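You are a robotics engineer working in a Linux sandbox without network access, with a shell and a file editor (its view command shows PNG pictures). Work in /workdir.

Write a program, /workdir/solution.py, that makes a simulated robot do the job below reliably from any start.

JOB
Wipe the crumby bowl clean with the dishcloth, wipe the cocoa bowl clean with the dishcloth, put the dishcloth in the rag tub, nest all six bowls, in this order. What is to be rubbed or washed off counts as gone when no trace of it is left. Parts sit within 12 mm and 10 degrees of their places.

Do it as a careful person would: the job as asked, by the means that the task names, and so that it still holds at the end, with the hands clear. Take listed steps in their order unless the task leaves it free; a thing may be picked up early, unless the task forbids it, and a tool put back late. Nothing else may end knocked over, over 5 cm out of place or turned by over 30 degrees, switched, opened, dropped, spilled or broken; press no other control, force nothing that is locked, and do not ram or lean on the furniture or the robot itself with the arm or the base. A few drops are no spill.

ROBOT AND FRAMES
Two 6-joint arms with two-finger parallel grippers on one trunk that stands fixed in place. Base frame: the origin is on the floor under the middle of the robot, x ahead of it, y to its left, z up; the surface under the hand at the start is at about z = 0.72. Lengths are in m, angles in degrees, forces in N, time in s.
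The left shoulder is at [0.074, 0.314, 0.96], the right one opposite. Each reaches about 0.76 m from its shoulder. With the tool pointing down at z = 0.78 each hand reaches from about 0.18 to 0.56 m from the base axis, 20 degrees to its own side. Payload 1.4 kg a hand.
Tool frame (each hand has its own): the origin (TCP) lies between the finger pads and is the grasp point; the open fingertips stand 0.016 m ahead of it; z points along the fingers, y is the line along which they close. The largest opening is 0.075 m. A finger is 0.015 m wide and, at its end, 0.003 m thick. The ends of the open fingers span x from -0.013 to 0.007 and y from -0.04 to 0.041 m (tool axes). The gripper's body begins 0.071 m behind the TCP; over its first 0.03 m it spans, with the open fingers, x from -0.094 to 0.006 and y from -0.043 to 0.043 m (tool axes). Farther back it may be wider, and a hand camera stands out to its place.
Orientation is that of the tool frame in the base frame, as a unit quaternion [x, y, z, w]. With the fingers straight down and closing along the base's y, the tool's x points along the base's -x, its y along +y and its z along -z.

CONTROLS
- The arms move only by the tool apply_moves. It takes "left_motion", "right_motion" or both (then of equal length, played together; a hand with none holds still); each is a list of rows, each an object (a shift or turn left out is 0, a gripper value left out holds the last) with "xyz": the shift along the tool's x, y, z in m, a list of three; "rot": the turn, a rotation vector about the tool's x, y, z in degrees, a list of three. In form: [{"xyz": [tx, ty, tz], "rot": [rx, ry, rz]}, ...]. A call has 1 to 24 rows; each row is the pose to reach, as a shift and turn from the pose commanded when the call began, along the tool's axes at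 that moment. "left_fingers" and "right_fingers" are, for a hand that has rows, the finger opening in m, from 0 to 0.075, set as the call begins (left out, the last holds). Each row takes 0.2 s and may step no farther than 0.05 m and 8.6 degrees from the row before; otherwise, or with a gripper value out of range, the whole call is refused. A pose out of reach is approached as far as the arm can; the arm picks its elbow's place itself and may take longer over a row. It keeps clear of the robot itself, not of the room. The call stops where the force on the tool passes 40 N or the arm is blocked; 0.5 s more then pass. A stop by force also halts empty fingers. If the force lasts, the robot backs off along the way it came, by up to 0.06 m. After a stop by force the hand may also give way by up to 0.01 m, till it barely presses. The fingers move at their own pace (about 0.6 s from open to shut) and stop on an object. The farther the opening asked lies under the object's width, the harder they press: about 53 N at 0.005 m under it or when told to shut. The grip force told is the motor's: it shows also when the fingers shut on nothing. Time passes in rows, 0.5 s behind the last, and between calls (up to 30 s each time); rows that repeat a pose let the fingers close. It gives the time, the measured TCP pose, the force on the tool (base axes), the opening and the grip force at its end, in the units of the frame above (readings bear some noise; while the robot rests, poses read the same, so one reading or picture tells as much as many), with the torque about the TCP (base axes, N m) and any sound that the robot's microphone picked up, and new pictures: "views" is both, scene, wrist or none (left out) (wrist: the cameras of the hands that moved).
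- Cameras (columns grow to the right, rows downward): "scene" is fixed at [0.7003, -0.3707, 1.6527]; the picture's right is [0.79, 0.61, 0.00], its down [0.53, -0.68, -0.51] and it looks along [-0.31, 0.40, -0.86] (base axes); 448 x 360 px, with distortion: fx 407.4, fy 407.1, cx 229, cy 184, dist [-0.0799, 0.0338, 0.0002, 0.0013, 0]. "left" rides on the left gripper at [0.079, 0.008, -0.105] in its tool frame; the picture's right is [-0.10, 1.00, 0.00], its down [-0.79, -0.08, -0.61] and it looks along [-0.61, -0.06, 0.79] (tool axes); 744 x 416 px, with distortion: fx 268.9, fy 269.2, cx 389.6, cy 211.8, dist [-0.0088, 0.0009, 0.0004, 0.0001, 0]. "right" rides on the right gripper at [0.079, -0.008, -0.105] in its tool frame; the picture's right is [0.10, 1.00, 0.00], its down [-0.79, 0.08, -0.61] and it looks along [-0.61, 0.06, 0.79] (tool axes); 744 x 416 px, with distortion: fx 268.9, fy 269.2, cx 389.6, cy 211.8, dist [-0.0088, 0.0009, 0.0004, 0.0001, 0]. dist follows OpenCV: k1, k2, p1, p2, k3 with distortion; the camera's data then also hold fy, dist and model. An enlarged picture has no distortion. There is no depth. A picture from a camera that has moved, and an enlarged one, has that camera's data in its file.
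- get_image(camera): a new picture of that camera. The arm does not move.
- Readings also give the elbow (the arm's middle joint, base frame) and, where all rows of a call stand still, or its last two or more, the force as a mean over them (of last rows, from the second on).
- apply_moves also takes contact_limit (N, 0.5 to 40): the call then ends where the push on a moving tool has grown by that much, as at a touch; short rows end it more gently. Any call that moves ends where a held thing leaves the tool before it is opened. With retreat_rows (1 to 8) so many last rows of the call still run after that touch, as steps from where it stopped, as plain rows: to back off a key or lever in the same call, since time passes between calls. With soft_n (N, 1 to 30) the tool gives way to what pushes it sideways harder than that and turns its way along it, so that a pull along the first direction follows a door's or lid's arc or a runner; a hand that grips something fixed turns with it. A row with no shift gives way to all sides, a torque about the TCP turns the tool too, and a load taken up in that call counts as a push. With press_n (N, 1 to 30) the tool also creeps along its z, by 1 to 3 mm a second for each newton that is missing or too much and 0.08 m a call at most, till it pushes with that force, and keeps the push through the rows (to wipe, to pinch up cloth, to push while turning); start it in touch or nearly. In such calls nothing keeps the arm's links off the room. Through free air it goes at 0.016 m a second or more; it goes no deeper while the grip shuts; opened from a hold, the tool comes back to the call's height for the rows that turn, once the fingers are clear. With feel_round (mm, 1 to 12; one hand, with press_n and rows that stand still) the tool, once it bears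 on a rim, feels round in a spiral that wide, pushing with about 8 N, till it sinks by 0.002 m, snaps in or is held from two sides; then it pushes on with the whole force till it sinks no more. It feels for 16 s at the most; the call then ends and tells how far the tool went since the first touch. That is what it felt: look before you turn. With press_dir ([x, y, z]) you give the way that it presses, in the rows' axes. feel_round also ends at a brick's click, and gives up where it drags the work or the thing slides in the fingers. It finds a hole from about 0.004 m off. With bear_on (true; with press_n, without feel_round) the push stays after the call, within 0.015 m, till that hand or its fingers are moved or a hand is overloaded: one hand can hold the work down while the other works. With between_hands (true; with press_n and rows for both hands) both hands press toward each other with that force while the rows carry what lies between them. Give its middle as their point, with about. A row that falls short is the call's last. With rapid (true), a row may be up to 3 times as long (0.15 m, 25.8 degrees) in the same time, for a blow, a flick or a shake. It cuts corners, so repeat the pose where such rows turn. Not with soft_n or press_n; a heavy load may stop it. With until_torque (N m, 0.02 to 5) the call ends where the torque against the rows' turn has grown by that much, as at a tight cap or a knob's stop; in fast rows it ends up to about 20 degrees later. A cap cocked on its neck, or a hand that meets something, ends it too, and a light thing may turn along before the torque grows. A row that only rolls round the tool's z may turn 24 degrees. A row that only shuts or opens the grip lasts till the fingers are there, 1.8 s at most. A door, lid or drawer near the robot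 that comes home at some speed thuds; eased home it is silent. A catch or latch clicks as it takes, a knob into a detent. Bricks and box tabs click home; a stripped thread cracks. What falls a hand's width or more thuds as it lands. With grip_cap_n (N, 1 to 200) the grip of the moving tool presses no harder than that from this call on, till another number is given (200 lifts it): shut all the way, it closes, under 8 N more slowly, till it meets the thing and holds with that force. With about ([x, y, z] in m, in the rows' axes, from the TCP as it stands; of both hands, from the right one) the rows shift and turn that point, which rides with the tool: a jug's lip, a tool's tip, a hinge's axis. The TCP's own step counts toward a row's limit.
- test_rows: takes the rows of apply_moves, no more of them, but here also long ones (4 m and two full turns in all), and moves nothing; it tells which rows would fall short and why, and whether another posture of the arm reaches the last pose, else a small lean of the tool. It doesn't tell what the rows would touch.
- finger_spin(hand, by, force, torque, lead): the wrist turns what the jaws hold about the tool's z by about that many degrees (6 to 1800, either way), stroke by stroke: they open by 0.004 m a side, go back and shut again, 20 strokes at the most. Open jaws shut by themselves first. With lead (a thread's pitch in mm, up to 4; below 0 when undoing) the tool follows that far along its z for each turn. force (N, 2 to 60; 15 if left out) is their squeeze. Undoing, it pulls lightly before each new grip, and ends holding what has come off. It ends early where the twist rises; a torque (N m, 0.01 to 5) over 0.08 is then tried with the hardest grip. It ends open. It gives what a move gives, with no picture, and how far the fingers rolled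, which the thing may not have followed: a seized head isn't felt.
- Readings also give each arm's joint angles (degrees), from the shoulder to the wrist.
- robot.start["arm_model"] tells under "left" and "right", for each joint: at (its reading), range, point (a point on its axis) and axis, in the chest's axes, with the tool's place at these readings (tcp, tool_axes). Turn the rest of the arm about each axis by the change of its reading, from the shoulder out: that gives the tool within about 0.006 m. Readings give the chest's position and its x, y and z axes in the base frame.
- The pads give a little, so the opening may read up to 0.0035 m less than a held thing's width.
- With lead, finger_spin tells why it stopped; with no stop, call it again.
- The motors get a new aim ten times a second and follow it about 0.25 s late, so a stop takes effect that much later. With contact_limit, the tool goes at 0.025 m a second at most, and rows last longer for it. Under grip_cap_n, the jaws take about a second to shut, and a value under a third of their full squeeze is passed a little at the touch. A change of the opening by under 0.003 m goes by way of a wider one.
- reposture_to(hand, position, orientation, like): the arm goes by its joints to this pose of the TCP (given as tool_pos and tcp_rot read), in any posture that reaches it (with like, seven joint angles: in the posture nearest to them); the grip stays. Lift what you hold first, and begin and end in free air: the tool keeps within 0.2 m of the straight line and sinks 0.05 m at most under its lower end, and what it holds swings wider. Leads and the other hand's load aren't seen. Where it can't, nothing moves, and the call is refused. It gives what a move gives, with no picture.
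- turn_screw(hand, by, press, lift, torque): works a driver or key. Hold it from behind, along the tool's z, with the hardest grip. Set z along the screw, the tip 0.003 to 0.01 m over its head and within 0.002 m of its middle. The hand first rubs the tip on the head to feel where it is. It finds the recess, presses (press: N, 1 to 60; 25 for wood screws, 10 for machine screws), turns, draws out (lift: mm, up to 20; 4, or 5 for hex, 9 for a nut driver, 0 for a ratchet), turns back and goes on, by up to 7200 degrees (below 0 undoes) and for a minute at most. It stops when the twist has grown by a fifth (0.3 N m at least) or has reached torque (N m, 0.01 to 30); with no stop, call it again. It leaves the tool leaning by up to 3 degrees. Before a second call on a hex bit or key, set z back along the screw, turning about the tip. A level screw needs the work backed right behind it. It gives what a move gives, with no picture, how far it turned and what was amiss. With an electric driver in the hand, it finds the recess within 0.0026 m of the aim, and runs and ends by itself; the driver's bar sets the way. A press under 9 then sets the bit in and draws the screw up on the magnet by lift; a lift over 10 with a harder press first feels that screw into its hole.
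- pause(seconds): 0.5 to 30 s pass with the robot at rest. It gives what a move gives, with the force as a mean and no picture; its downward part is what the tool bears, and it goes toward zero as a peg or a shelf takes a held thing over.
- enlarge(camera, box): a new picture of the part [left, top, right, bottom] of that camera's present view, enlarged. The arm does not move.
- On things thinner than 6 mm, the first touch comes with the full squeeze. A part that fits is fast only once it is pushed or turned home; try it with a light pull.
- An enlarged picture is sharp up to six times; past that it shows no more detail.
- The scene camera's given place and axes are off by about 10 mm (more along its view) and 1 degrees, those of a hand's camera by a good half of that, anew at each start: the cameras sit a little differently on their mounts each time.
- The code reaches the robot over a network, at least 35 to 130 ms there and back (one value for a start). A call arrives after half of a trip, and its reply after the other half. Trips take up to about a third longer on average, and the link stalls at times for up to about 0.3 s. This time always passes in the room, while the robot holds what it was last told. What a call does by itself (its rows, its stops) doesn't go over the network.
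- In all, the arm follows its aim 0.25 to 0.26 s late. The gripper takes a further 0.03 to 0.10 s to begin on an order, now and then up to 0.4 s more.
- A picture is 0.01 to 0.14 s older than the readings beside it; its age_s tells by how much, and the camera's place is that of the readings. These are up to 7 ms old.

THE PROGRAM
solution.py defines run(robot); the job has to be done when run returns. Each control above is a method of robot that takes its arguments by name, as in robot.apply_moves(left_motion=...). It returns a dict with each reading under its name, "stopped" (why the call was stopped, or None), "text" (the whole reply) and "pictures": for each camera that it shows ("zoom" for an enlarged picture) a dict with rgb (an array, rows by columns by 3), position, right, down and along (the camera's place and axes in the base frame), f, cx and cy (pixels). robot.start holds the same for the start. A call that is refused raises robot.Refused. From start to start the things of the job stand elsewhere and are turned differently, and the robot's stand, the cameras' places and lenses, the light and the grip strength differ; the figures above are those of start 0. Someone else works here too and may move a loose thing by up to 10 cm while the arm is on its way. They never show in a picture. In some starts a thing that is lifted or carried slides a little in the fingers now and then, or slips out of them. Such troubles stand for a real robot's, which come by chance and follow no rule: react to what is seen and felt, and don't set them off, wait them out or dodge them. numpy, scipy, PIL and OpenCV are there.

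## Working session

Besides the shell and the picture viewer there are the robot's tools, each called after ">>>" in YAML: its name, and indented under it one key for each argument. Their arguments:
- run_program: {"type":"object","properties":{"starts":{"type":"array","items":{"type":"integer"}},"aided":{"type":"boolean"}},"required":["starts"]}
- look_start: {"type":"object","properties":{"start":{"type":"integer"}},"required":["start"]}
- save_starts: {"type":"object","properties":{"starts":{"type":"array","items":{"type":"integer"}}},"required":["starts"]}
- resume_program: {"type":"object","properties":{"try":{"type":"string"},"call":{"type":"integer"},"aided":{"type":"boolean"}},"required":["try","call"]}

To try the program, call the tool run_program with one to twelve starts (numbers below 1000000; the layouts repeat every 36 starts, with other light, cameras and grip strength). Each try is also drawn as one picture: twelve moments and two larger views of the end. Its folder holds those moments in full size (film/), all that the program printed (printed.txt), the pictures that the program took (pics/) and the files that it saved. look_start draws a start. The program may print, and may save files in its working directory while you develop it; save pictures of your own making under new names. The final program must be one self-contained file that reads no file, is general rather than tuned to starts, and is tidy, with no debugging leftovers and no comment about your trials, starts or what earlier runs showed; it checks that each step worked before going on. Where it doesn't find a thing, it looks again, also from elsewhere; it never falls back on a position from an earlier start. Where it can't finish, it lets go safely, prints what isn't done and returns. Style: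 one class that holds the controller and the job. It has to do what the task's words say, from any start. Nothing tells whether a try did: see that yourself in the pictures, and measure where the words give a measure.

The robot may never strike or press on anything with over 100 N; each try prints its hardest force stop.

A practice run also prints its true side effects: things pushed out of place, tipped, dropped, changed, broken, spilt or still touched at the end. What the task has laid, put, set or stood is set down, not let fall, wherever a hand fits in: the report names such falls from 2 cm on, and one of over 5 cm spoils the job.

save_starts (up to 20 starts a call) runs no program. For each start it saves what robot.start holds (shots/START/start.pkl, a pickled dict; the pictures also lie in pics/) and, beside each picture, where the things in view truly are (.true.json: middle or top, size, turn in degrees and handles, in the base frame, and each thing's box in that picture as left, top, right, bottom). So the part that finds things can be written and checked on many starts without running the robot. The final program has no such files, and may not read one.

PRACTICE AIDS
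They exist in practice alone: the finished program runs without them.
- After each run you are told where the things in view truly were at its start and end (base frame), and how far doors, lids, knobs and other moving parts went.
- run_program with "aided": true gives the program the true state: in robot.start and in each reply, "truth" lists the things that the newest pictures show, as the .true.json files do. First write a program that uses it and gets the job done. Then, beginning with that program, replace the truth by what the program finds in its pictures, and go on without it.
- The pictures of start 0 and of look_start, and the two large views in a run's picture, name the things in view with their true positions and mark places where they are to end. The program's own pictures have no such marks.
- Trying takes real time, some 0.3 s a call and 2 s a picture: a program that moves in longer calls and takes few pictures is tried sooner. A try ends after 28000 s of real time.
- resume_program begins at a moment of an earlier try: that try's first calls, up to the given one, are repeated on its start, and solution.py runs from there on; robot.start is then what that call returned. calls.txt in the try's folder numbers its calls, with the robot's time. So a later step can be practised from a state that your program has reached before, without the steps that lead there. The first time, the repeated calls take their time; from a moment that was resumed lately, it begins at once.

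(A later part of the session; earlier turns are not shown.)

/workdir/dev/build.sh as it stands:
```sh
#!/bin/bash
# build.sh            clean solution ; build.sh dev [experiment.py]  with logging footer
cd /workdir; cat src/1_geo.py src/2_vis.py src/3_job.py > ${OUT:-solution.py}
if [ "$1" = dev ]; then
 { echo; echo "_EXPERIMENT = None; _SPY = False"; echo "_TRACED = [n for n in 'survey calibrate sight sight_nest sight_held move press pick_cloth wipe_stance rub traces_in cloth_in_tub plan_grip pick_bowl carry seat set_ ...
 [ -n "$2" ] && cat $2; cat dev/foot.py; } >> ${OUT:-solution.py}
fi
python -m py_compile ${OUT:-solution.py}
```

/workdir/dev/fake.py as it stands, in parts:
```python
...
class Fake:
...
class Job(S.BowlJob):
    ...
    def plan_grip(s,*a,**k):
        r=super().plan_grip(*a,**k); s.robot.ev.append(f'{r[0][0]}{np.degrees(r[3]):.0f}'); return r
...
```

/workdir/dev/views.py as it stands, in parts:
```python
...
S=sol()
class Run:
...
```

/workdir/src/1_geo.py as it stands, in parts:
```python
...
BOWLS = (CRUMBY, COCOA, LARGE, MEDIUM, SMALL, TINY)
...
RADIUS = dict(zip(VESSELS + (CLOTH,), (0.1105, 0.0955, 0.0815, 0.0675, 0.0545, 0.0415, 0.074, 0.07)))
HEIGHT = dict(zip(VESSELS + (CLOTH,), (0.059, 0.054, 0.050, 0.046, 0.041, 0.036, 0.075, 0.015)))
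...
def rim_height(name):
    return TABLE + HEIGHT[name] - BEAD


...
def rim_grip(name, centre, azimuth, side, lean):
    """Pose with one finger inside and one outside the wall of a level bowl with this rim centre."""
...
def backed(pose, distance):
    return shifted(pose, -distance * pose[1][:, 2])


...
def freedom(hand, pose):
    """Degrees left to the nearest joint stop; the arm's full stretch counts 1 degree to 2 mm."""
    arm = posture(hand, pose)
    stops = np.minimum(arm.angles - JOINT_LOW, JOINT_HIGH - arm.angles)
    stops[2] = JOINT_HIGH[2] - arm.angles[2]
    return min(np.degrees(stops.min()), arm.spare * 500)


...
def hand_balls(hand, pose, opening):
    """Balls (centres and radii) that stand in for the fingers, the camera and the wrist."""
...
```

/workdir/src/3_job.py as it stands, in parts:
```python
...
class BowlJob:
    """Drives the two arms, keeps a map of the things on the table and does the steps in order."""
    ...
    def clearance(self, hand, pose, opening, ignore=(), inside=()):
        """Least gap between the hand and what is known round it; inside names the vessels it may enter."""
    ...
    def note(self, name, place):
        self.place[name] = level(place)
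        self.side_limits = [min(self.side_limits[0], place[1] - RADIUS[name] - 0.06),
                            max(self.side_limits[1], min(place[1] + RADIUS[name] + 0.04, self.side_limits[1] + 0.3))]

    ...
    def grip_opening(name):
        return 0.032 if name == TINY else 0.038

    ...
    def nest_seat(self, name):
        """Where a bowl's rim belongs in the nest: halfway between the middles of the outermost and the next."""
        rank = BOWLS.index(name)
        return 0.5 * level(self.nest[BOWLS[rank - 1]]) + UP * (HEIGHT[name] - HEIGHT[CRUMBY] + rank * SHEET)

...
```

>>> run_program:
  starts: [20,9,17]
  aided: true

```text
start 20: the program ran to its end; ended at 322 s after 205 calls; force stops 0; side effects: none; picture: runs/015_start20/film.png
truly, at the start (base frame, m): dishcloth middle [0.315, -0.398, 0.725]; crumby bowl middle [0.463, -0.01, 0.75], turned -90.0 degrees; cocoa bowl middle [0.319, -0.231, 0.747], turned -92.0 degrees; rag tub top [0.554, -0.258, 0.724], turned -124.0 degrees; prep bowl middle [0.317, 0.185, 0.745], turned -93.0 degrees; prep bowl middle [0.683, 0.168, 0.743], turned 120.0 degrees; prep bowl middle [0.431, 0.372, 0.74], turned -28.0 degrees; prep bowl middle [0.259, -0.049, 0.738], turned -84.0 degrees; rag tub middle [0.554, -0.258, 0.758], turned -124.0 degrees
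truly, at the end (base frame, m): dishcloth middle [0.315, -0.398, 0.725]; crumby bowl middle [0.464, -0.008, 0.75], turned -89.0 degrees; cocoa bowl middle [0.468, -0.007, 0.749], turned -120.0 degrees; rag tub top [0.554, -0.258, 0.724], turned -124.0 degrees; prep bowl middle [0.465, -0.01, 0.749], turned -85.0 degrees; prep bowl middle [0.46, -0.013, 0.749], turned 116.0 degrees; prep bowl middle [0.465, -0.015, 0.749], turned -60.0 degrees; prep bowl middle [0.465, -0.01, 0.749], turned -113.0 degrees; rag tub middle [0.554, -0.258, 0.758], turned -124.0 degrees
True

start 9: the program ran to its end; ended at 267 s after 188 calls; force stops 0; side effects: none; picture: runs/015_start9/film.png
truly, at the start (base frame, m): dishcloth middle [0.415, -0.398, 0.725]; crumby bowl middle [0.563, -0.01, 0.75], turned -90.0 degrees; cocoa bowl middle [0.429, -0.219, 0.747], turned -91.0 degrees; rag tub top [0.71, -0.314, 0.724], turned -85.0 degrees; prep bowl middle [0.419, 0.203, 0.745], turned -100.0 degrees; prep bowl middle [0.652, 0.218, 0.743], turned 5.0 degrees; prep bowl middle [0.478, 0.397, 0.74], turned 115.0 degrees; prep bowl middle [0.372, 0.021, 0.738], turned -85.0 degrees
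truly, at the end (base frame, m): dishcloth middle [0.415, -0.398, 0.725]; crumby bowl middle [0.565, -0.009, 0.75], turned -90.0 degrees; cocoa bowl middle [0.571, -0.008, 0.749], turned -91.0 degrees; rag tub top [0.71, -0.314, 0.724], turned -85.0 degrees; prep bowl middle [0.567, -0.011, 0.749], turned -116.0 degrees; prep bowl middle [0.562, -0.012, 0.749], turned 15.0 degrees; prep bowl middle [0.561, -0.014, 0.749], turned 63.0 degrees; prep bowl middle [0.566, -0.015, 0.749], turned -91.0 degrees
truly, parts that move: pastry box lid flap turns from 90 (shut) to 0 (open) degrees: 0 at the start, 0 to 0 on the way, 0 at the end
True

start 17: the program ran to its end; ended at 285 s after 212 calls; force stops 0; side effects: none; picture: runs/015_start17/film.png
truly, at the start (base frame, m): dishcloth middle [0.265, -0.448, 0.725]; crumby bowl middle [0.413, -0.06, 0.75], turned -90.0 degrees; cocoa bowl middle [0.282, -0.26, 0.747], turned -90.0 degrees; rag tub top [0.493, -0.35, 0.724], turned -115.0 degrees; prep bowl middle [0.269, 0.149, 0.745], turned -93.0 degrees; prep bowl middle [0.549, 0.166, 0.743], turned -78.0 degrees; prep bowl middle [0.344, 0.335, 0.74], turned 71.0 degrees; prep bowl middle [0.23, -0.071, 0.738], turned -113.0 degrees; rag tub middle [0.493, -0.35, 0.758], turned -115.0 degrees
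truly, at the end (base frame, m): dishcloth middle [0.265, -0.448, 0.725]; crumby bowl middle [0.42, -0.064, 0.75], turned -101.0 degrees; cocoa bowl middle [0.414, -0.067, 0.749], turned -101.0 degrees; rag tub top [0.493, -0.35, 0.724], turned -115.0 degrees; prep bowl middle [0.41, -0.07, 0.749], turned -67.0 degrees; prep bowl middle [0.408, -0.069, 0.749], turned -92.0 degrees; prep bowl middle [0.413, -0.068, 0.749], turned 36.0 degrees; prep bowl middle [0.417, -0.066, 0.749], turned -117.0 degrees; rag tub middle [0.493, -0.35, 0.758], turned -115.0 degrees
False
```

```bash
cd /workdir; for s in 20 9 17; do echo == $s; grep "read_nest\|nudge\|!!\|SOUND\|transfer\|put_aside\|search" runs/015_start$s/dbg.txt | cut -c1-210; done; awk '/plan_grip tiny/{f=1} f{print}' runs/015_start17/dbg.txt | cut -c1-220 | head -60
```

```text
== 20
28-54 t116 transfer cocoa bowl -> True 
56-56 t119 read_nest cocoa bowl -> True [2, 4] TRUE [0.464, -0.008] [4, 3, -1]t0
56-62 t128 transfer large prep bowl -> False 
62-86 t154 transfer large prep bowl -> True 
88-88 t156 read_nest large prep bowl -> True [4, 0] [8, -9] TRUE [0.464, -0.008] [6, 1, -1]t0 [10, -8, 2]t3
88-95 t170 nudge large prep bowl -> None TRUE [0.464, -0.008] [5, 2, -1]t0 [3, 6, -1]t0
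97-97 t171 read_nest large prep bowl -> True [5, 3] [3, 7] TRUE [0.464, -0.008] [5, 2, -1]t0 [3, 6, -1]t0
97-105 t186 nudge large prep bowl -> None TRUE [0.464, -0.008] [5, 2, -1]t0 [2, -1, -1]t0
107-107 t189 read_nest large prep bowl -> True [3, 2] [-1, 0] TRUE [0.464, -0.008] [5, 2, -1]t0 [2, -1, -1]t0
107-133 t222 transfer medium prep bowl -> True 
135-135 t223 read_nest medium prep bowl -> True [5, 3] [3, 0] [9, 2] TRUE [0.464, -0.008] [5, 2, -1]t0 [4, -1, -1]t0 [9, 1, -1]t0
135-142 t239 nudge medium prep bowl -> None TRUE [0.464, -0.008] [5, 2, -1]t0 [2, -2, -1]t0 [-3, -5, -1]t0
144-144 t241 read_nest medium prep bowl -> True [5, 5] [2, 1] [-2, -2] TRUE [0.464, -0.008] [5, 2, -1]t0 [2, -2, -1]t0 [-3, -5, -1]t0
144-173 t278 transfer small prep bowl -> True 
175-175 t281 read_nest small prep bowl -> True [4, 2] [1, -1] [-4, -4] [0, -6] TRUE [0.464, -0.008] [4, 1, -1]t0 [1, -2, -1]t0 [-4, -5, -1]t0 [0, -6, -1]t0
175-202 t315 transfer tiny prep bowl -> True 
204-204 t318 read_nest tiny prep bowl -> True [2, 2] [-2, -1] [-7, -3] [-2, -6] [-2, -2] TRUE [0.464, -0.008] [4, 1, -1]t0 [1, -2, -1]t0 [-4, -5, -1]t0 [1, -7, -1]t0 [1, -2, -1]t0
== 9
19-44 t83 transfer cocoa bowl -> True 
46-46 t85 read_nest cocoa bowl -> True [3, 3] TRUE [0.565, -0.009] [5, 3, -1]t0
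46-71 t116 transfer large prep bowl -> True 
73-73 t118 read_nest large prep bowl -> True [6, 4] [15, 0] TRUE [0.565, -0.009] [6, 3, -1]t0 [16, -1, 2]t2
73-80 t132 nudge large prep bowl -> None TRUE [0.565, -0.009] [6, 3, -1]t0 [1, 2, -1]t0
82-82 t134 read_nest large prep bowl -> True [4, 1] [0, 1] TRUE [0.565, -0.009] [6, 3, -1]t0 [1, 2, -1]t0
82-108 t162 transfer medium prep bowl -> True 
110-110 t163 read_nest medium prep bowl -> True [4, 2] [0, 1] [7, 1] TRUE [0.565, -0.009] [6, 3, -1]t0 [1, 2, -1]t0 [11, 2, 1]t3
110-117 t175 nudge medium prep bowl -> None TRUE [0.565, -0.009] [6, 3, -1]t0 [1, 2, -1]t0 [0, 6, -1]t0
119-119 t177 read_nest medium prep bowl -> True [6, 4] [1, 3] [0, 7] TRUE [0.565, -0.009] [6, 3, -1]t0 [1, 2, -1]t0 [0, 6, -1]t0
119-128 t193 nudge medium prep bowl -> None TRUE [0.565, -0.009] [6, 1, -1]t0 [2, -2, -1]t0 [1, -7, -1]t0
130-130 t198 read_nest medium prep bowl -> True [3, 2] [-1, -2] [-3, -6] TRUE [0.565, -0.009] [6, 1, -1]t0 [2, -2, -1]t0 [1, -7, -1]t0
130-157 t229 transfer small prep bowl -> True 
159-159 t231 read_nest small prep bowl -> True [6, 2] [2, -1] [-3, -2] [1, -3] TRUE [0.565, -0.009] [6, 1, -1]t0 [2, -2, -1]t0 [-3, -4, -1]t0 [1, -4, -1]t0
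159-185 t260 transfer tiny prep bowl -> True 
187-187 t261 read_nest tiny prep bowl -> True [5, 2] [2, -1] [-3, -2] [-4, -4] [1, -5] TRUE [0.565, -0.009] [6, 1, -1]t0 [2, -2, -1]t0 [-3, -3, -1]t0 [-4, -5, -1]t0 [1, -6, -1]t0
== 17
10-36 t55 transfer cocoa bowl -> True 
38-38 t57 read_nest cocoa bowl -> True [7, 4] TRUE [0.414, -0.059] [10, 5, 2]t2
38-44 t67 nudge cocoa bowl -> None TRUE [0.414, -0.059] [3, 0, -1]t0
46-46 t69 read_nest cocoa bowl -> True [4, -2] TRUE [0.414, -0.059] [3, 0, -1]t0
46-71 t101 transfer large prep bowl -> True 
73-73 t104 read_nest large prep bowl -> True [2, -3] [-1, -6] TRUE [0.414, -0.059] [3, -2, -1]t0 [1, -5, -1]t0
73-99 t134 transfer medium prep bowl -> True 
101-101 t136 read_nest medium prep bowl -> True [2, -3] [0, -6] [7, -7] TRUE [0.414, -0.059] [3, -2, -1]t0 [2, -6, -1]t0 [11, -6, 1]t3
101-107 t145 nudge medium prep bowl -> None TRUE [0.414, -0.059] [3, -2, -1]t0 [2, -5, -1]t0 [0, -2, -1]t0
109-109 t147 read_nest medium prep bowl -> True [1, -3] [0, -6] [-1, -3] TRUE [0.414, -0.059] [3, -2, -1]t0 [2, -5, -1]t0 [0, -2, -1]t0
109-114 t155 transfer small prep bowl -> False 
114-139 t183 transfer small prep bowl -> True 
141-141 t186 read_nest small prep bowl -> True [3, -1] [2, -4] [-2, -7] [2, -7] TRUE [0.414, -0.059] [3, -2, -1]t0 [2, -5, -1]t0 [-2, -9, -1]t0 [3, -8, -1]t0
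141-148 t200 nudge small prep bowl -> None TRUE [0.414, -0.059] [3, -2, -1]t0 [2, -5, -1]t0 [-3, -7, -1]t0 [-5, -3, -1]t0
150-150 t202 read_nest small prep bowl -> True [1, -3] [0, -6] [-5, -7] [-7, -4] TRUE [0.414, -0.059] [3, -2, -1]t0 [2, -5, -1]t0 [-3, -7, -1]t0 [-5, -3, -1]t0
150-157 t215 nudge small prep bowl -> None TRUE [0.414, -0.059] [3, -2, -1]t0 [2, -5, -1]t0 [-2, -7, -1]t0 [2, -5, -1]t0
159-159 t217 read_nest small prep bowl -> True [3, -5] [2, -8] [-2, -11] [2, -8] TRUE [0.414, -0.059] [3, -2, -1]t0 [2, -5, -1]t0 [-2, -7, -1]t0 [2, -5, -1]t0
159-165 t226 nudge small prep bowl -> None TRUE [0.414, -0.059] [3, -2, -1]t0 [2, -5, -1]t0 [-4, -5, -1]t0 [-6, -1, -1]t0
167-167 t227 read_nest small prep bowl -> True [2, -4] [0, -7] [-5, -8] [-8, -3] TRUE [0.414, -0.059] [3, -2, -1]t0 [2, -5, -1]t0 [-4, -5, -1]t0 [-6, -1, -1]t0
167-173 t236 nudge small prep bowl -> None TRUE [0.414, -0.059] [3, -2, -1]t0 [2, -5, -1]t0 [-4, -5, -1]t0 [0, -3, -1]t0
175-175 t238 read_nest small prep bowl -> True [3, -5] [2, -8] [-3, -9] [0, -6] TRUE [0.414, -0.059] [3, -2, -1]t0 [2, -5, -1]t0 [-4, -5, -1]t0 [0, -3, -1]t0
175-201 t267 transfer tiny prep bowl -> True 
203-203 t269 read_nest tiny prep bowl -> True [-8, -5] [-12, -8] [-17, -7] [-19, -7] [-22, -4] TRUE [0.42, -0.064] [-6, -3, -1]t0 [-10, -6, -1]t0 [-15, -5, -1]t0 [-17, -5, -1]t0 [-20, -1, -1]t0
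203-209 t279 nudge tiny prep bowl -> None TRUE [0.42, -0.064] [-6, -3, -1]t0 [-10, -6, -1]t0 [-12, -5, -1]t0 [-7, -4, -1]t0 [-3, -2, -1]t0
211-211 t280 read_nest tiny prep bowl -> True [-6, -5] [-10, -8] [-12, -8] [-8, -7] [-4, -5] TRUE [0.42, -0.064] [-6, -3, -1]t0 [-10, -6, -1]t0 [-12, -5, -1]t0 [-7, -4, -1]t0 [-3, -2, -1]t0
175-175 t238 plan_grip tiny prep bowl -> (right, 5.498, -1, 0.332) 
175-176 t242 move right -> True err[2.5, -1.5, 2.0] z0.8581 w0.0313 
177-177 t242 sight tiny prep bowl -> fit[233.4, -77.4, 757.4] tilt[0.7, -3.5] s0.73 v0.94 err[3.4, -6.4, 3.4] E3,1.1,-2.8
177-178 t243 move right -> True err[-0.8, -0.3, -3.0] z0.7918 w0.0313 
179-179 t243 sight tiny prep bowl -> fit[230.5, -75.4, 754.3] tilt[0.8, -4.6] s0.80 v0.84 err[0.5, -4.4, 0.3] E2,1.0,-3.6
179-180 t245 move right -> True err[3.1, -2.0, 12.6] z0.767 w0.0316 
180-181 t246 move right -> True err[-13.4, -7.3, -1.3] z0.7531 w0.0316 
181-182 t247 move right -> True err[-2.2, 2.6, 5.1] z0.7595 w0.0315 
183-184 t250 move right -> True err[2.3, 3.0, -9.7] z0.7732 w0.0071 
185-185 t250 sight_held right -> None p[-4.9, 0.6, 4.2] a[19.1, 5.8] w0.0071 F57.8
175-185 t250 pick_bowl tiny prep bowl -> right 
185-187 t254 move right -> True err[-3.9, 1.5, -1.9] z0.8442 w0.0071 
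185-187 t254 carry right -> True 
187-188 t255 move right -> True err[3.9, 1.7, -3.3] z0.8428 w0.0071 
189-189 t255 sight_held right -> None p[-4.7, 0.3, 3.3] a[19.6, 6.3] w0.0071 F57.7
189-189 t255 sight_nest -> fit[408.2, -63.2, 780.7] tilt[0.9, -1.5] s0.56 v0.50 err[-11.8, 0.8, 3.2] E2,1.0,-3.6
189-189 t255 seat_pose right -> fit[408.2, -63.2, 780.7] tilt[0.9, -1.5] s0.56 v0.50 err[-11.8, 0.8, 3.2]
189-190 t258 move right -> True err[-0.1, 0.7, 0.6] z0.8299 w0.0071 
191-191 t258 sight_held right -> None p[-4.8, 0.5, 4.9] a[19.4, 6.1] w0.0071 F58.4
191-191 t258 seat_pose right -> fit[409.1, -65.2, 781.4] tilt[0.8, -1.4] s0.55 v0.47 err[-10.9, -1.2, 3.9]
191-192 t260 move right -> True err[-1.3, 1.0, 6.2] z0.8097 w0.0071 
193-193 t260 sight_held right -> None p[-4.8, 0.3, 3.8] a[19.8, 5.9] w0.0071 F57.7
193-193 t260 seat_pose right -> fit[408.3, -64.3, 780.0] tilt[0.9, -1.7] s0.51 v0.50 err[-11.7, -0.3, 2.5]
193-194 t261 move right -> True err[-1.6, -0.9, 5.0] z0.7901 w0.0071 
195-195 t261 sight_held right -> None p[-4.5, 0.2, 2.8] a[19.9, 6.6] w0.0071 F57.4
195-195 t261 seat_pose right -> fit[407.9, -64.3, 779.7] tilt[1.2, -1.7] s0.58 v0.54 err[-12.1, -0.3, 2.2]
195-196 t263 move right -> True err[-1.4, 0.3, 0.1] z0.777 w0.0071 
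196-197 t264 move right -> True err[-0.5, 0.5, 2.3] z0.7753 w0.0071 
197-199 t265 let_go right 0.016 -> None TRUE [0.42, -0.064] [-6, -3, -1]t0 [-10, -6, -1]t0 [-15, -5, -1]t0 [-17, -5, -1]t0 [-19, 0, 0]t1
199-200 t267 move right -> True err[-0.5, 0.1, -1.7] z0.8383 w0.016 
195-201 t267 set_down right -> None TRUE [0.42, -0.064] [-6, -3, -1]t0 [-10, -6, -1]t0 [-15, -5, -1]t0 [-17, -5, -1]t0 [-20, -1, -1]t0
187-201 t267 seat right -> True 
175-201 t267 transfer tiny prep bowl -> True 
201-202 t269 move right -> True err[3.3, -1.4, 1.5] z0.9177 w0.0748 
203-203 t269 sight_nest -> fit[406.2, -64.5, 780.7] tilt[2.1, -1.3] s0.55 v0.94 err[-13.8, -0.5, 3.2] E2,1.0,-3.6
203-203 t269 read_nest tiny prep bowl -> True [-8, -5] [-12, -8] [-17, -7] [-19, -7] [-22, -4] TRUE [0.42, -0.064] [-6, -3, -1]t0 [-10, -6, -1]t0 [-15, -5, -1]t0 [-17, -5, -1]t0 [-20, -1, -1]t0
203-204 t273 move right -> True err[-0.9, -0.4, 0.5] z0.8435 w0.0003 
205-205 t273 sight_nest -> fit[426.6, -65.3, 778.5] tilt[1.8, -3.3] s0.78 v0.73 err[6.6, -1.3, 1.0] E2,1.3,-3.5
205-206 t275 move right -> True err[0.5, 2.1, 1.0] z0.7705 w0.0003 
208-209 t279 move right -> True err[-1.7, -0.7, 0.8] z0.8381 w0.0 
203-209 t279 nudge tiny prep bowl -> None TRUE [0.42, -0.064] [-6, -3, -1]t0 [-10, -6, -1]t0 [-12, -5, -1]t0 [-7, -4, -1]t0 [-3, -2, -1]t0
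209-210 t280 move right -> True err[-0.8, 2.4, 1.5] z0.9177 w0.0747 
211-211 t280 sight_nest -> fit[427.8, -66.6, 779.5] tilt[2.2, -3.3] s0.57 v0.93 err[7.8, -2.6, 2.0] E2,1.3,-3.5
211-211 t280 read_nest tiny prep bowl -> True [-6, -5] [-10, -8] [-12, -8] [-8, -7] [-4, -5] TRUE [0.42, -0.064] [-6, -3, -1]t0 [-10, -6, -1]t0 [-12, -5, -1]t0 [-7, -4, -1]t0 [-3, -2, -1]t0
201-211 t280 sits_in_nest tiny prep bowl -> True [-6, -5] [-10, -8] [-12, -8] [-8, -7] [-4, -5] TRUE [0.42, -0.064] [-6, -3, -1]t0 [-10, -6, -1]t0 [-12, -5, -1]t0 [-7, -4, -1]t0 [-3, -2, -1]t0
211-212 t285 move right -> True err[0.9, -0.1, -0.8] z0.9792 w0.0747 
cpu 55
```

```bash
cd /workdir && OMP_NUM_THREADS=1 python dev/rl.py 015_start17 2 177 179 185 198; cat > dev/t_gap.py <<'E'
import sys; sys.path.insert(0,'dev')
from fake import *
for n in map(int,sys.argv[1:] or range(36)):
    rb=Fake(n); j=Job(rb); rb.job=j
    for k,p in rb.T.items(): j.note(k,p)
    out=[]
    for name in S.BOWLS[1:]:
        c=j.place[name]+S.UP*S.rim_height(name)
        h,az,side,lean=S.BowlJob.plan_grip(j,name,c,j.place[S.CRUMBY]); pose=S.rim_grip(name,c,az,side,lean)
        gap=min(j.clearance(h,p,j.grip_opening(name),ignore=(name,)) for p in (pose,S.backed(pose,.02),S.backed(pose,.04)))
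        P=dict(j.place); far={k:p for k,p in P.items()}
        pts,r=S.hand_balls(h,pose,j.grip_opening(name)); g2=min((np.maximum(np.hypot(*(pts[:,:2]-p[:2]).T)-S.RADIUS[k],pts[:,2]-S.TABLE-S.HEIGHT[k])-r).min() for k,p in P.items() if k not in (name,S.CLOTH))
        out.append(f'{name[:3]} {h[0]}{np.degrees(az):3.0f}{side:+d} l{np.degrees(lean):.0f} g{gap*1000:.0f}/{g2*1000:.0f} f{S.freedom(h,pose):.0f}')
        j.nest[name]=j.nest_seat(name); j.place[name]=j.place[S.CRUMBY]
    print(n,' | '.join(out),flush=True)
E
OMP_NUM_THREADS=1 python dev/t_gap.py
```

```text
0 coc r270-1 l29 g41/82 f36 | lar l255-1 l29 g17/23 f31 | med l135+1 l25 g38/98 f45 | sma l300-1 l21 g37/195 f53 | tin l 75+1 l19 g24/24 f37
1 coc r165+1 l29 g32/68 f21 | lar l135+1 l29 g34/34 f20 | med l150+1 l25 g38/82 f56 | sma l210-1 l21 g37/244 f19 | tin r210+1 l19 g37/96 f40
2 coc r225-1 l29 g42/214 f27 | lar l150+1 l29 g39/41 f21 | med l165-1 l45 g32/79 f11 | sma l210-1 l21 g37/177 f33 | tin r225-1 l19 g37/50 f33
3 coc r240-1 l29 g21/172 f28 | lar l210-1 l29 g21/42 f36 | med l135+1 l25 g38/61 f58 | sma l225-1 l21 g25/171 f18 | tin r240+1 l19 g32/58 f19
4 coc r240-1 l29 g24/135 f21 | lar l225-1 l29 g15/46 f29 | med l180-1 l25 g38/39 f30 | sma l255-1 l21 g37/145 f33 | tin l105+1 l19 g31/33 f38
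5 coc r270-1 l29 g42/43 f39 | lar l270-1 l29 g13/13 f48 | med l120+1 l25 g34/34 f40 | sma l210-1 l21 g37/209 f21 | tin l 75+1 l19 g16/16 f42
6 coc r240-1 l29 g26/185 f25 | lar l210-1 l29 g23/57 f25 | med l180-1 l25 g38/38 f35 | sma l255-1 l21 g27/168 f29 | tin l 90+1 l19 g29/29 f51
7 coc r210-1 l29 g36/139 f17 | lar l225-1 l29 g39/46 f27 | med l195+1 l25 g35/35 f29 | sma l255-1 l21 g37/126 f55 | tin l150+1 l19 g37/54 f29
8 coc r225-1 l29 g42/179 f21 | lar l150+1 l29 g39/41 f33 | med l180+1 l45 g32/39 f15 | sma l210+1 l21 g35/153 f24 | tin l150-1 l19 g37/71 f37
9 coc r210-1 l29 g42/193 f16 | lar l195-1 l29 g39/52 f26 | med l180-1 l25 g36/36 f41 | sma l210-1 l21 g37/190 f42 | tin l135-1 l19 g37/91 f30
10 coc r285-1 l29 g35/54 f40 | lar l 60+1 l29 g39/41 f43 | med l180-1 l25 g38/84 f23 | sma l300-1 l21 g37/199 f44 | tin l 45+1 l19 g6/6 f44
11 coc r270-1 l29 g42/67 f45 | lar l 60+1 l29 g29/29 f40 | med l120+1 l25 g38/88 f47 | sma l255-1 l21 g27/123 f31 | tin r285-1 l19 g23/23 f49
12 coc r270-1 l29 g42/75 f37 | lar l210-1 l29 g33/45 f18 | med l165+1 l25 g38/59 f34 | sma l210+1 l21 g35/160 f21 | tin r300-1 l19 g18/18 f53
13 coc r210-1 l29 g42/146 f17 | lar l135+1 l29 g39/41 f25 | med l195-1 l25 g29/47 f31 | sma l210-1 l21 g37/154 f36 | tin r210+1 l19 g37/96 f36
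14 coc r270-1 l29 g42/71 f40 | lar l105+1 l29 g33/33 f39 | med l165-1 l25 g38/66 f19 | sma l255-1 l21 g37/110 f60 | tin r285-1 l19 g21/29 f55
15 coc r300-1 l29 g42/46 f48 | lar l270-1 l29 g11/11 f45 | med l135+1 l25 g38/65 f60 | sma l285-1 l21 g37/153 f44 | tin l315+1 l19 g9/20 f36
16 coc r270-1 l29 g42/71 f41 | lar l 75+1 l29 g30/30 f41 | med l135+1 l25 g36/136 f25 | sma l285-1 l21 g37/147 f40 | tin l 75+1 l19 g23/29 f42
17 coc r285-1 l29 g21/21 f43 | lar l 45+1 l29 g30/30 f40 | med l105+1 l25 g38/77 f26 | sma l225-1 l21 g19/136 f20 | tin r 45-1 l19 g11/15 f33
18 coc r240-1 l29 g30/151 f26 | lar l135+1 l29 g13/128 f18 | med l165-1 l32 g33/33 f21 | sma l240-1 l21 g37/93 f36 | tin l 90+1 l19 g29/29 f48
19 coc r270-1 l29 g42/68 f45 | lar l 60+1 l29 g27/28 f40 | med l225-1 l25 g38/52 f42 | sma l270-1 l21 g28/123 f35 | tin r285-1 l19 g26/26 f48
20 coc r270-1 l29 g40/83 f44 | lar l 90+1 l29 g29/29 f38 | med l165-1 l25 g34/34 f28 | sma l210-1 l21 g37/148 f30 | tin r300-1 l19 g29/29 f47
21 coc r270-1 l29 g33/33 f39 | lar l240-1 l29 g23/23 f37 | med l180+1 l25 g38/45 f34 | sma l210+1 l21 g18/161 f16 | tin l 60+1 l19 g25/25 f42
22 coc r270-1 l29 g33/63 f48 | lar l 45+1 l29 g24/24 f33 | med l210-1 l25 g38/59 f55 | sma l225-1 l21 g16/127 f22 | tin l 75+1 l19 g26/29 f58
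23 coc r285-1 l29 g40/41 f40 | lar l 60+1 l29 g25/25 f39 | med l195-1 l25 g38/77 f36 | sma l300-1 l21 g37/144 f40 | tin l 45+1 l19 g6/6 f37
24 coc r210-1 l29 g42/162 f18 | lar l165+1 l29 g39/63 f22 | med l195-1 l25 g29/29 f39 | sma l255-1 l21 g37/138 f62 | tin l165-1 l19 g37/93 f18
25 coc r225-1 l29 g18/153 f16 | lar l210-1 l29 g15/57 f33 | med l135+1 l25 g38/97 f36 | sma l225-1 l21 g25/178 f18 | tin r270-1 l19 g28/45 f41
26 coc r240-1 l29 g36/180 f26 | lar l 75+1 l29 g39/58 f39 | med l135+1 l25 g38/44 f62 | sma l225-1 l21 g37/100 f34 | tin l105+1 l19 g25/47 f35
27 coc r210-1 l29 g42/184 f17 | lar l150+1 l29 g39/62 f36 | med l180+1 l25 g38/59 f23 | sma l240-1 l21 g37/144 f65 | tin l120+1 l19 g37/46 f40
28 coc r165+1 l29 g35/50 f23 | lar l195-1 l29 g27/93 f22 | med l180+1 l25 g38/59 f23 | sma l210-1 l21 g37/225 f16 | tin r210+1 l19 g36/102 f34
29 coc r240-1 l29 g21/150 f35 | lar r240-1 l29 g22/43 f38 | med l135+1 l25 g38/98 f36 | sma l225-1 l21 g32/170 f22 | tin r270-1 l19 g27/44 f36
30 coc r240-1 l29 g22/167 f23 | lar l135+1 l29 g5/29 f15 | med l180+1 l25 g38/59 f33 | sma l240-1 l21 g37/147 f30 | tin l105+1 l19 g27/47 f35
31 coc r285-1 l29 g29/53 f39 | lar l 60+1 l29 g36/36 f41 | med l180-1 l25 g38/40 f27 | sma l300-1 l21 g37/162 f40 | tin l330+1 l19 g11/18 f31
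32 coc r270-1 l29 g42/89 f45 | lar l 60+1 l29 g29/29 f38 | med l120+1 l25 g38/68 f63 | sma l240-1 l21 g33/147 f26 | tin r285-1 l19 g23/29 f44
33 coc r240-1 l29 g19/177 f26 | lar l135+1 l29 g39/41 f27 | med l165-1 l25 g38/55 f22 | sma l210-1 l21 g37/181 f38 | tin r270-1 l19 g37/40 f46
34 coc r225-1 l29 g18/174 f16 | lar r240+1 l29 g18/30 f31 | med l165-1 l25 g38/45 f26 | sma l210-1 l21 g37/176 f19 | tin r255-1 l19 g31/32 f47
35 coc l135+1 l29 g37/37 f27 | lar l210-1 l29 g39/46 f21 | med l150+1 l25 g38/58 f25 | sma l210+1 l21 g35/225 f34 | tin l165-1 l19 g37/92 f33Traceback (most recent call last):
  File "/workdir/dev/rl.py", line 34, in <module>
    mosaic([label((255*(pic(L[n][2])['rgb']/255)**0.75).astype(np.uint8),n) for n in ns],'dev/a.png',nc,744 if nc<3 else 1500//nc)
                        ~~~^^^^^^^^^
  File "/workdir/dev/rl.py", line 21, in pic
    c=c or next(iter(r['pictures'])); p=r['pictures'][c]; return dict(p,rgb=cv2.imread(p['file'])[...,::-1].copy())
           ~~~~^^^^^^^^^^^^^^^^^^^^^
StopIteration
```

View /workdir/dev/a.png

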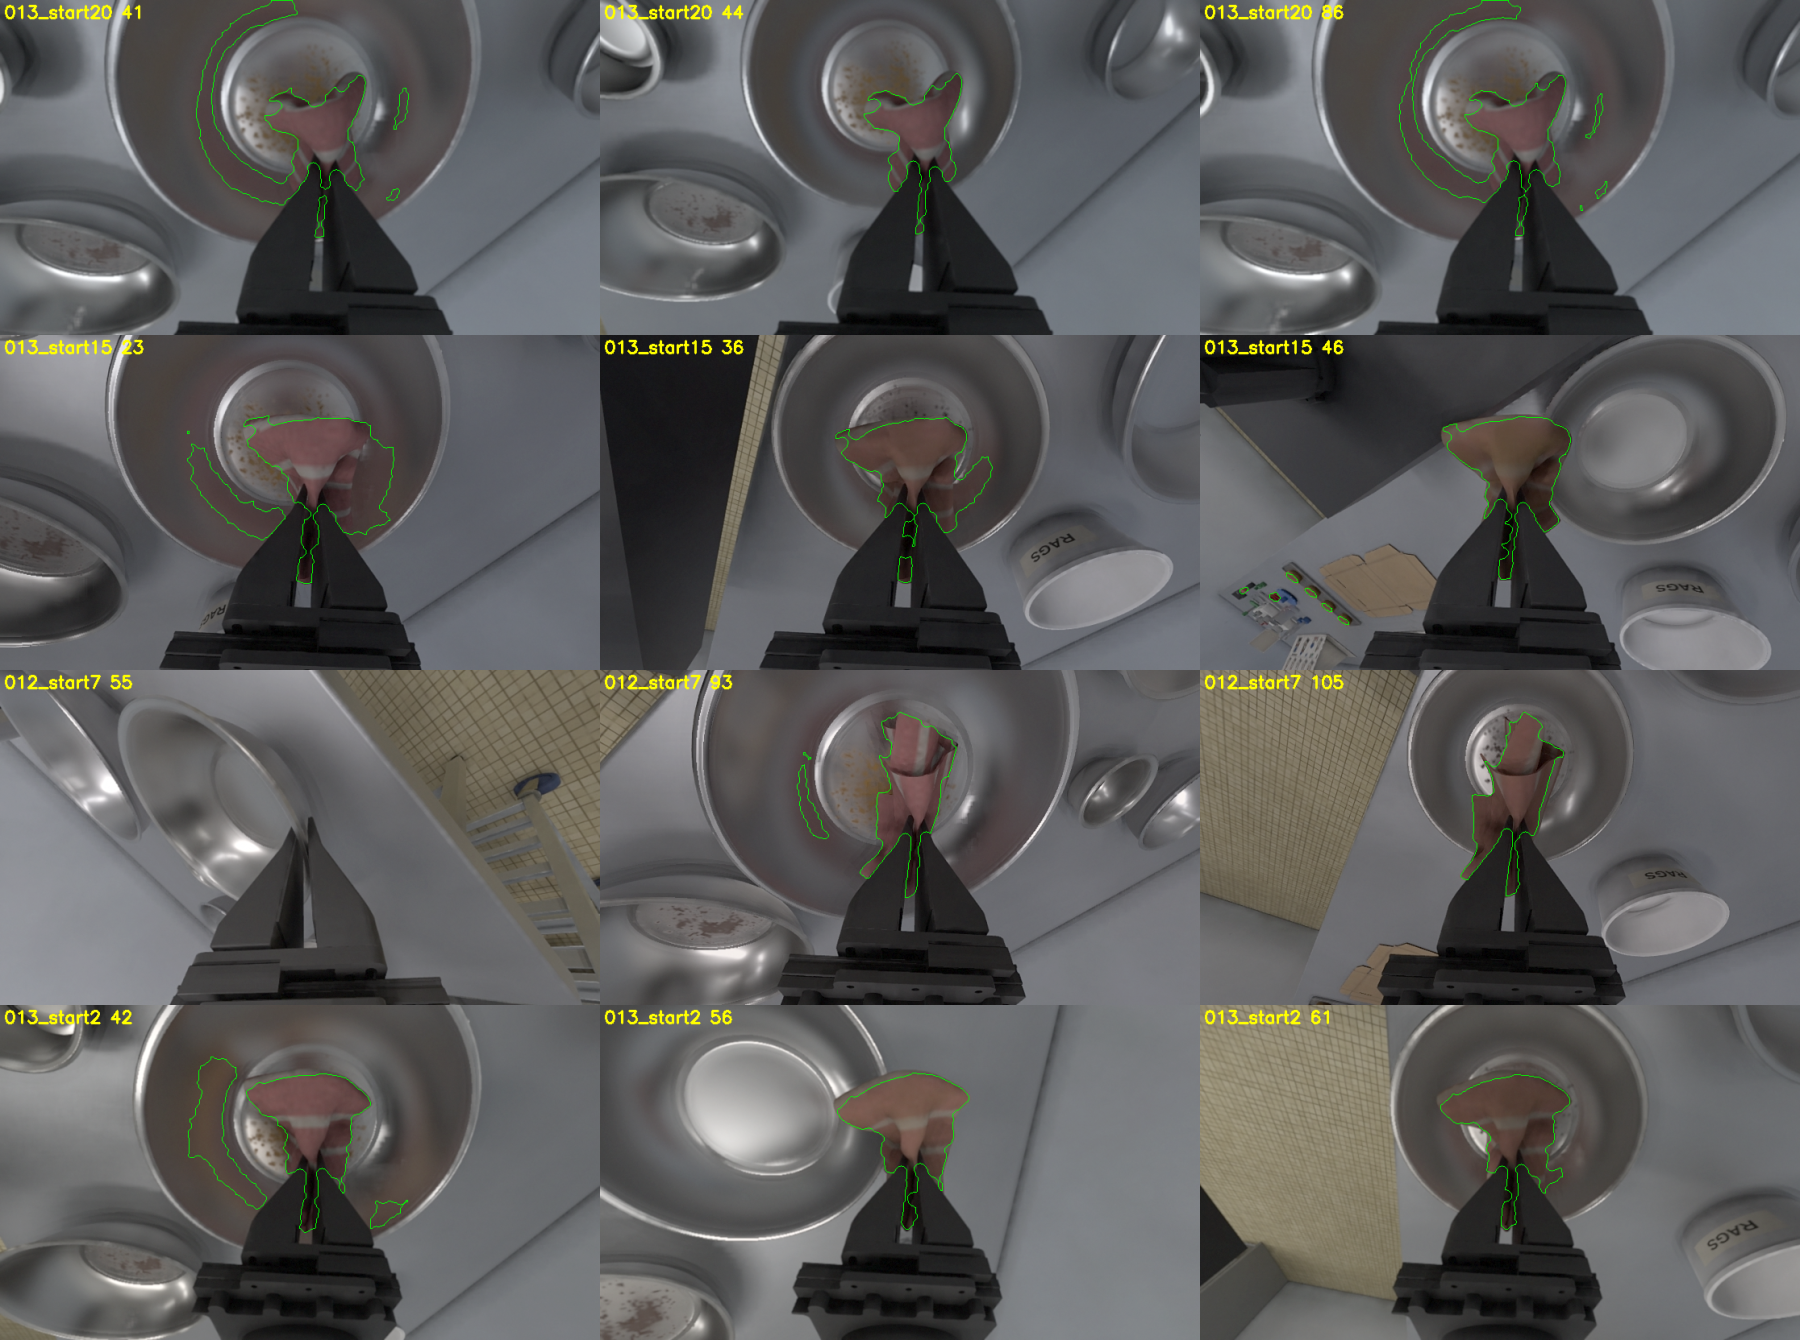

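```bash
cd /workdir && OMP_NUM_THREADS=1 python dev/rl.py 015_start17 2 177 179 185 189; python - <<'E'
import sys; sys.path.insert(0,'/workdir/dev')
from views import *
R=Run('015_start17')
for n in range(176,186):
    r=R.L[n][2]
    if 'right_tool_pos' not in r: continue
    pose=(np.array(r['right_tool_pos']),Rot.from_quat(r['right_tcp_rot']).as_matrix())
    pts,rad=S.hand_balls('right',pose,r['right_gripper_width'])
    g=np.maximum(np.hypot(pts[:,0]-.414,pts[:,1]+.059)-.1105,pts[:,2]-.779)-rad
    x,y,z=pts.T; g2=np.maximum(x-.17,np.maximum(z-.895,.82-z))-rad
    print(n,r['right_tool_pos'],r['right_force'],r['right_joint angles'],'nest',round(g.min()*1000),g.argmin(),'plat',round(g2.min()*1000),g2.argmin(),np.round(pts[g2.argmin()],3))
E
```

```text
176 [0.2641, -0.1312, 0.8581] [3.1, 1.6, -0.1] [30.4, 18.3, 0.0, 114.3, 52.3, 71.4, -15.3] nest 72 1 plat 46 29 [ 0.229 -0.216  0.959]
178 [0.2666, -0.1175, 0.7918] [-2.5, -1.9, 1.5] [31.8, 31.5, 0.0, 113.9, 42.6, 70.2, -13.9] nest 16 5 plat 49 29 [ 0.237 -0.201  0.896]
180 [0.2561, -0.1084, 0.767] [-1.7, -4.9, 12.2] [33.9, 35.2, 0.0, 115.5, 37.3, 69.7, -11.4] nest 1 9 plat 40 29 [ 0.228 -0.191  0.872]
181 [0.2396, -0.1137, 0.7531] [-0.8, -2.2, 8.2] [34.8, 38.3, 0.0, 116.1, 37.4, 69.5, -10.7] nest -1 13 plat 30 29 [ 0.218 -0.192  0.863]
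182 [0.2508, -0.1038, 0.7595] [-5.0, -3.6, 8.9] [34.5, 36.4, 0.0, 116.0, 35.5, 68.5, -10.8] nest 1 9 plat 36 29 [ 0.224 -0.188  0.864]
183 [0.2597, -0.0975, 0.7579] [-1.4, -1.3, 3.7] [34.4, 36.2, 0.0, 116.0, 33.0, 68.1, -11.1] nest -2 9 plat 41 29 [ 0.229 -0.185  0.858]
184 [0.262, -0.0945, 0.7732] [-0.7, -1.2, -3.1] [34.6, 33.1, 0.0, 116.1, 34.6, 68.1, -11.1] nest 8 5 plat 42 29 [ 0.23  -0.184  0.872]
```

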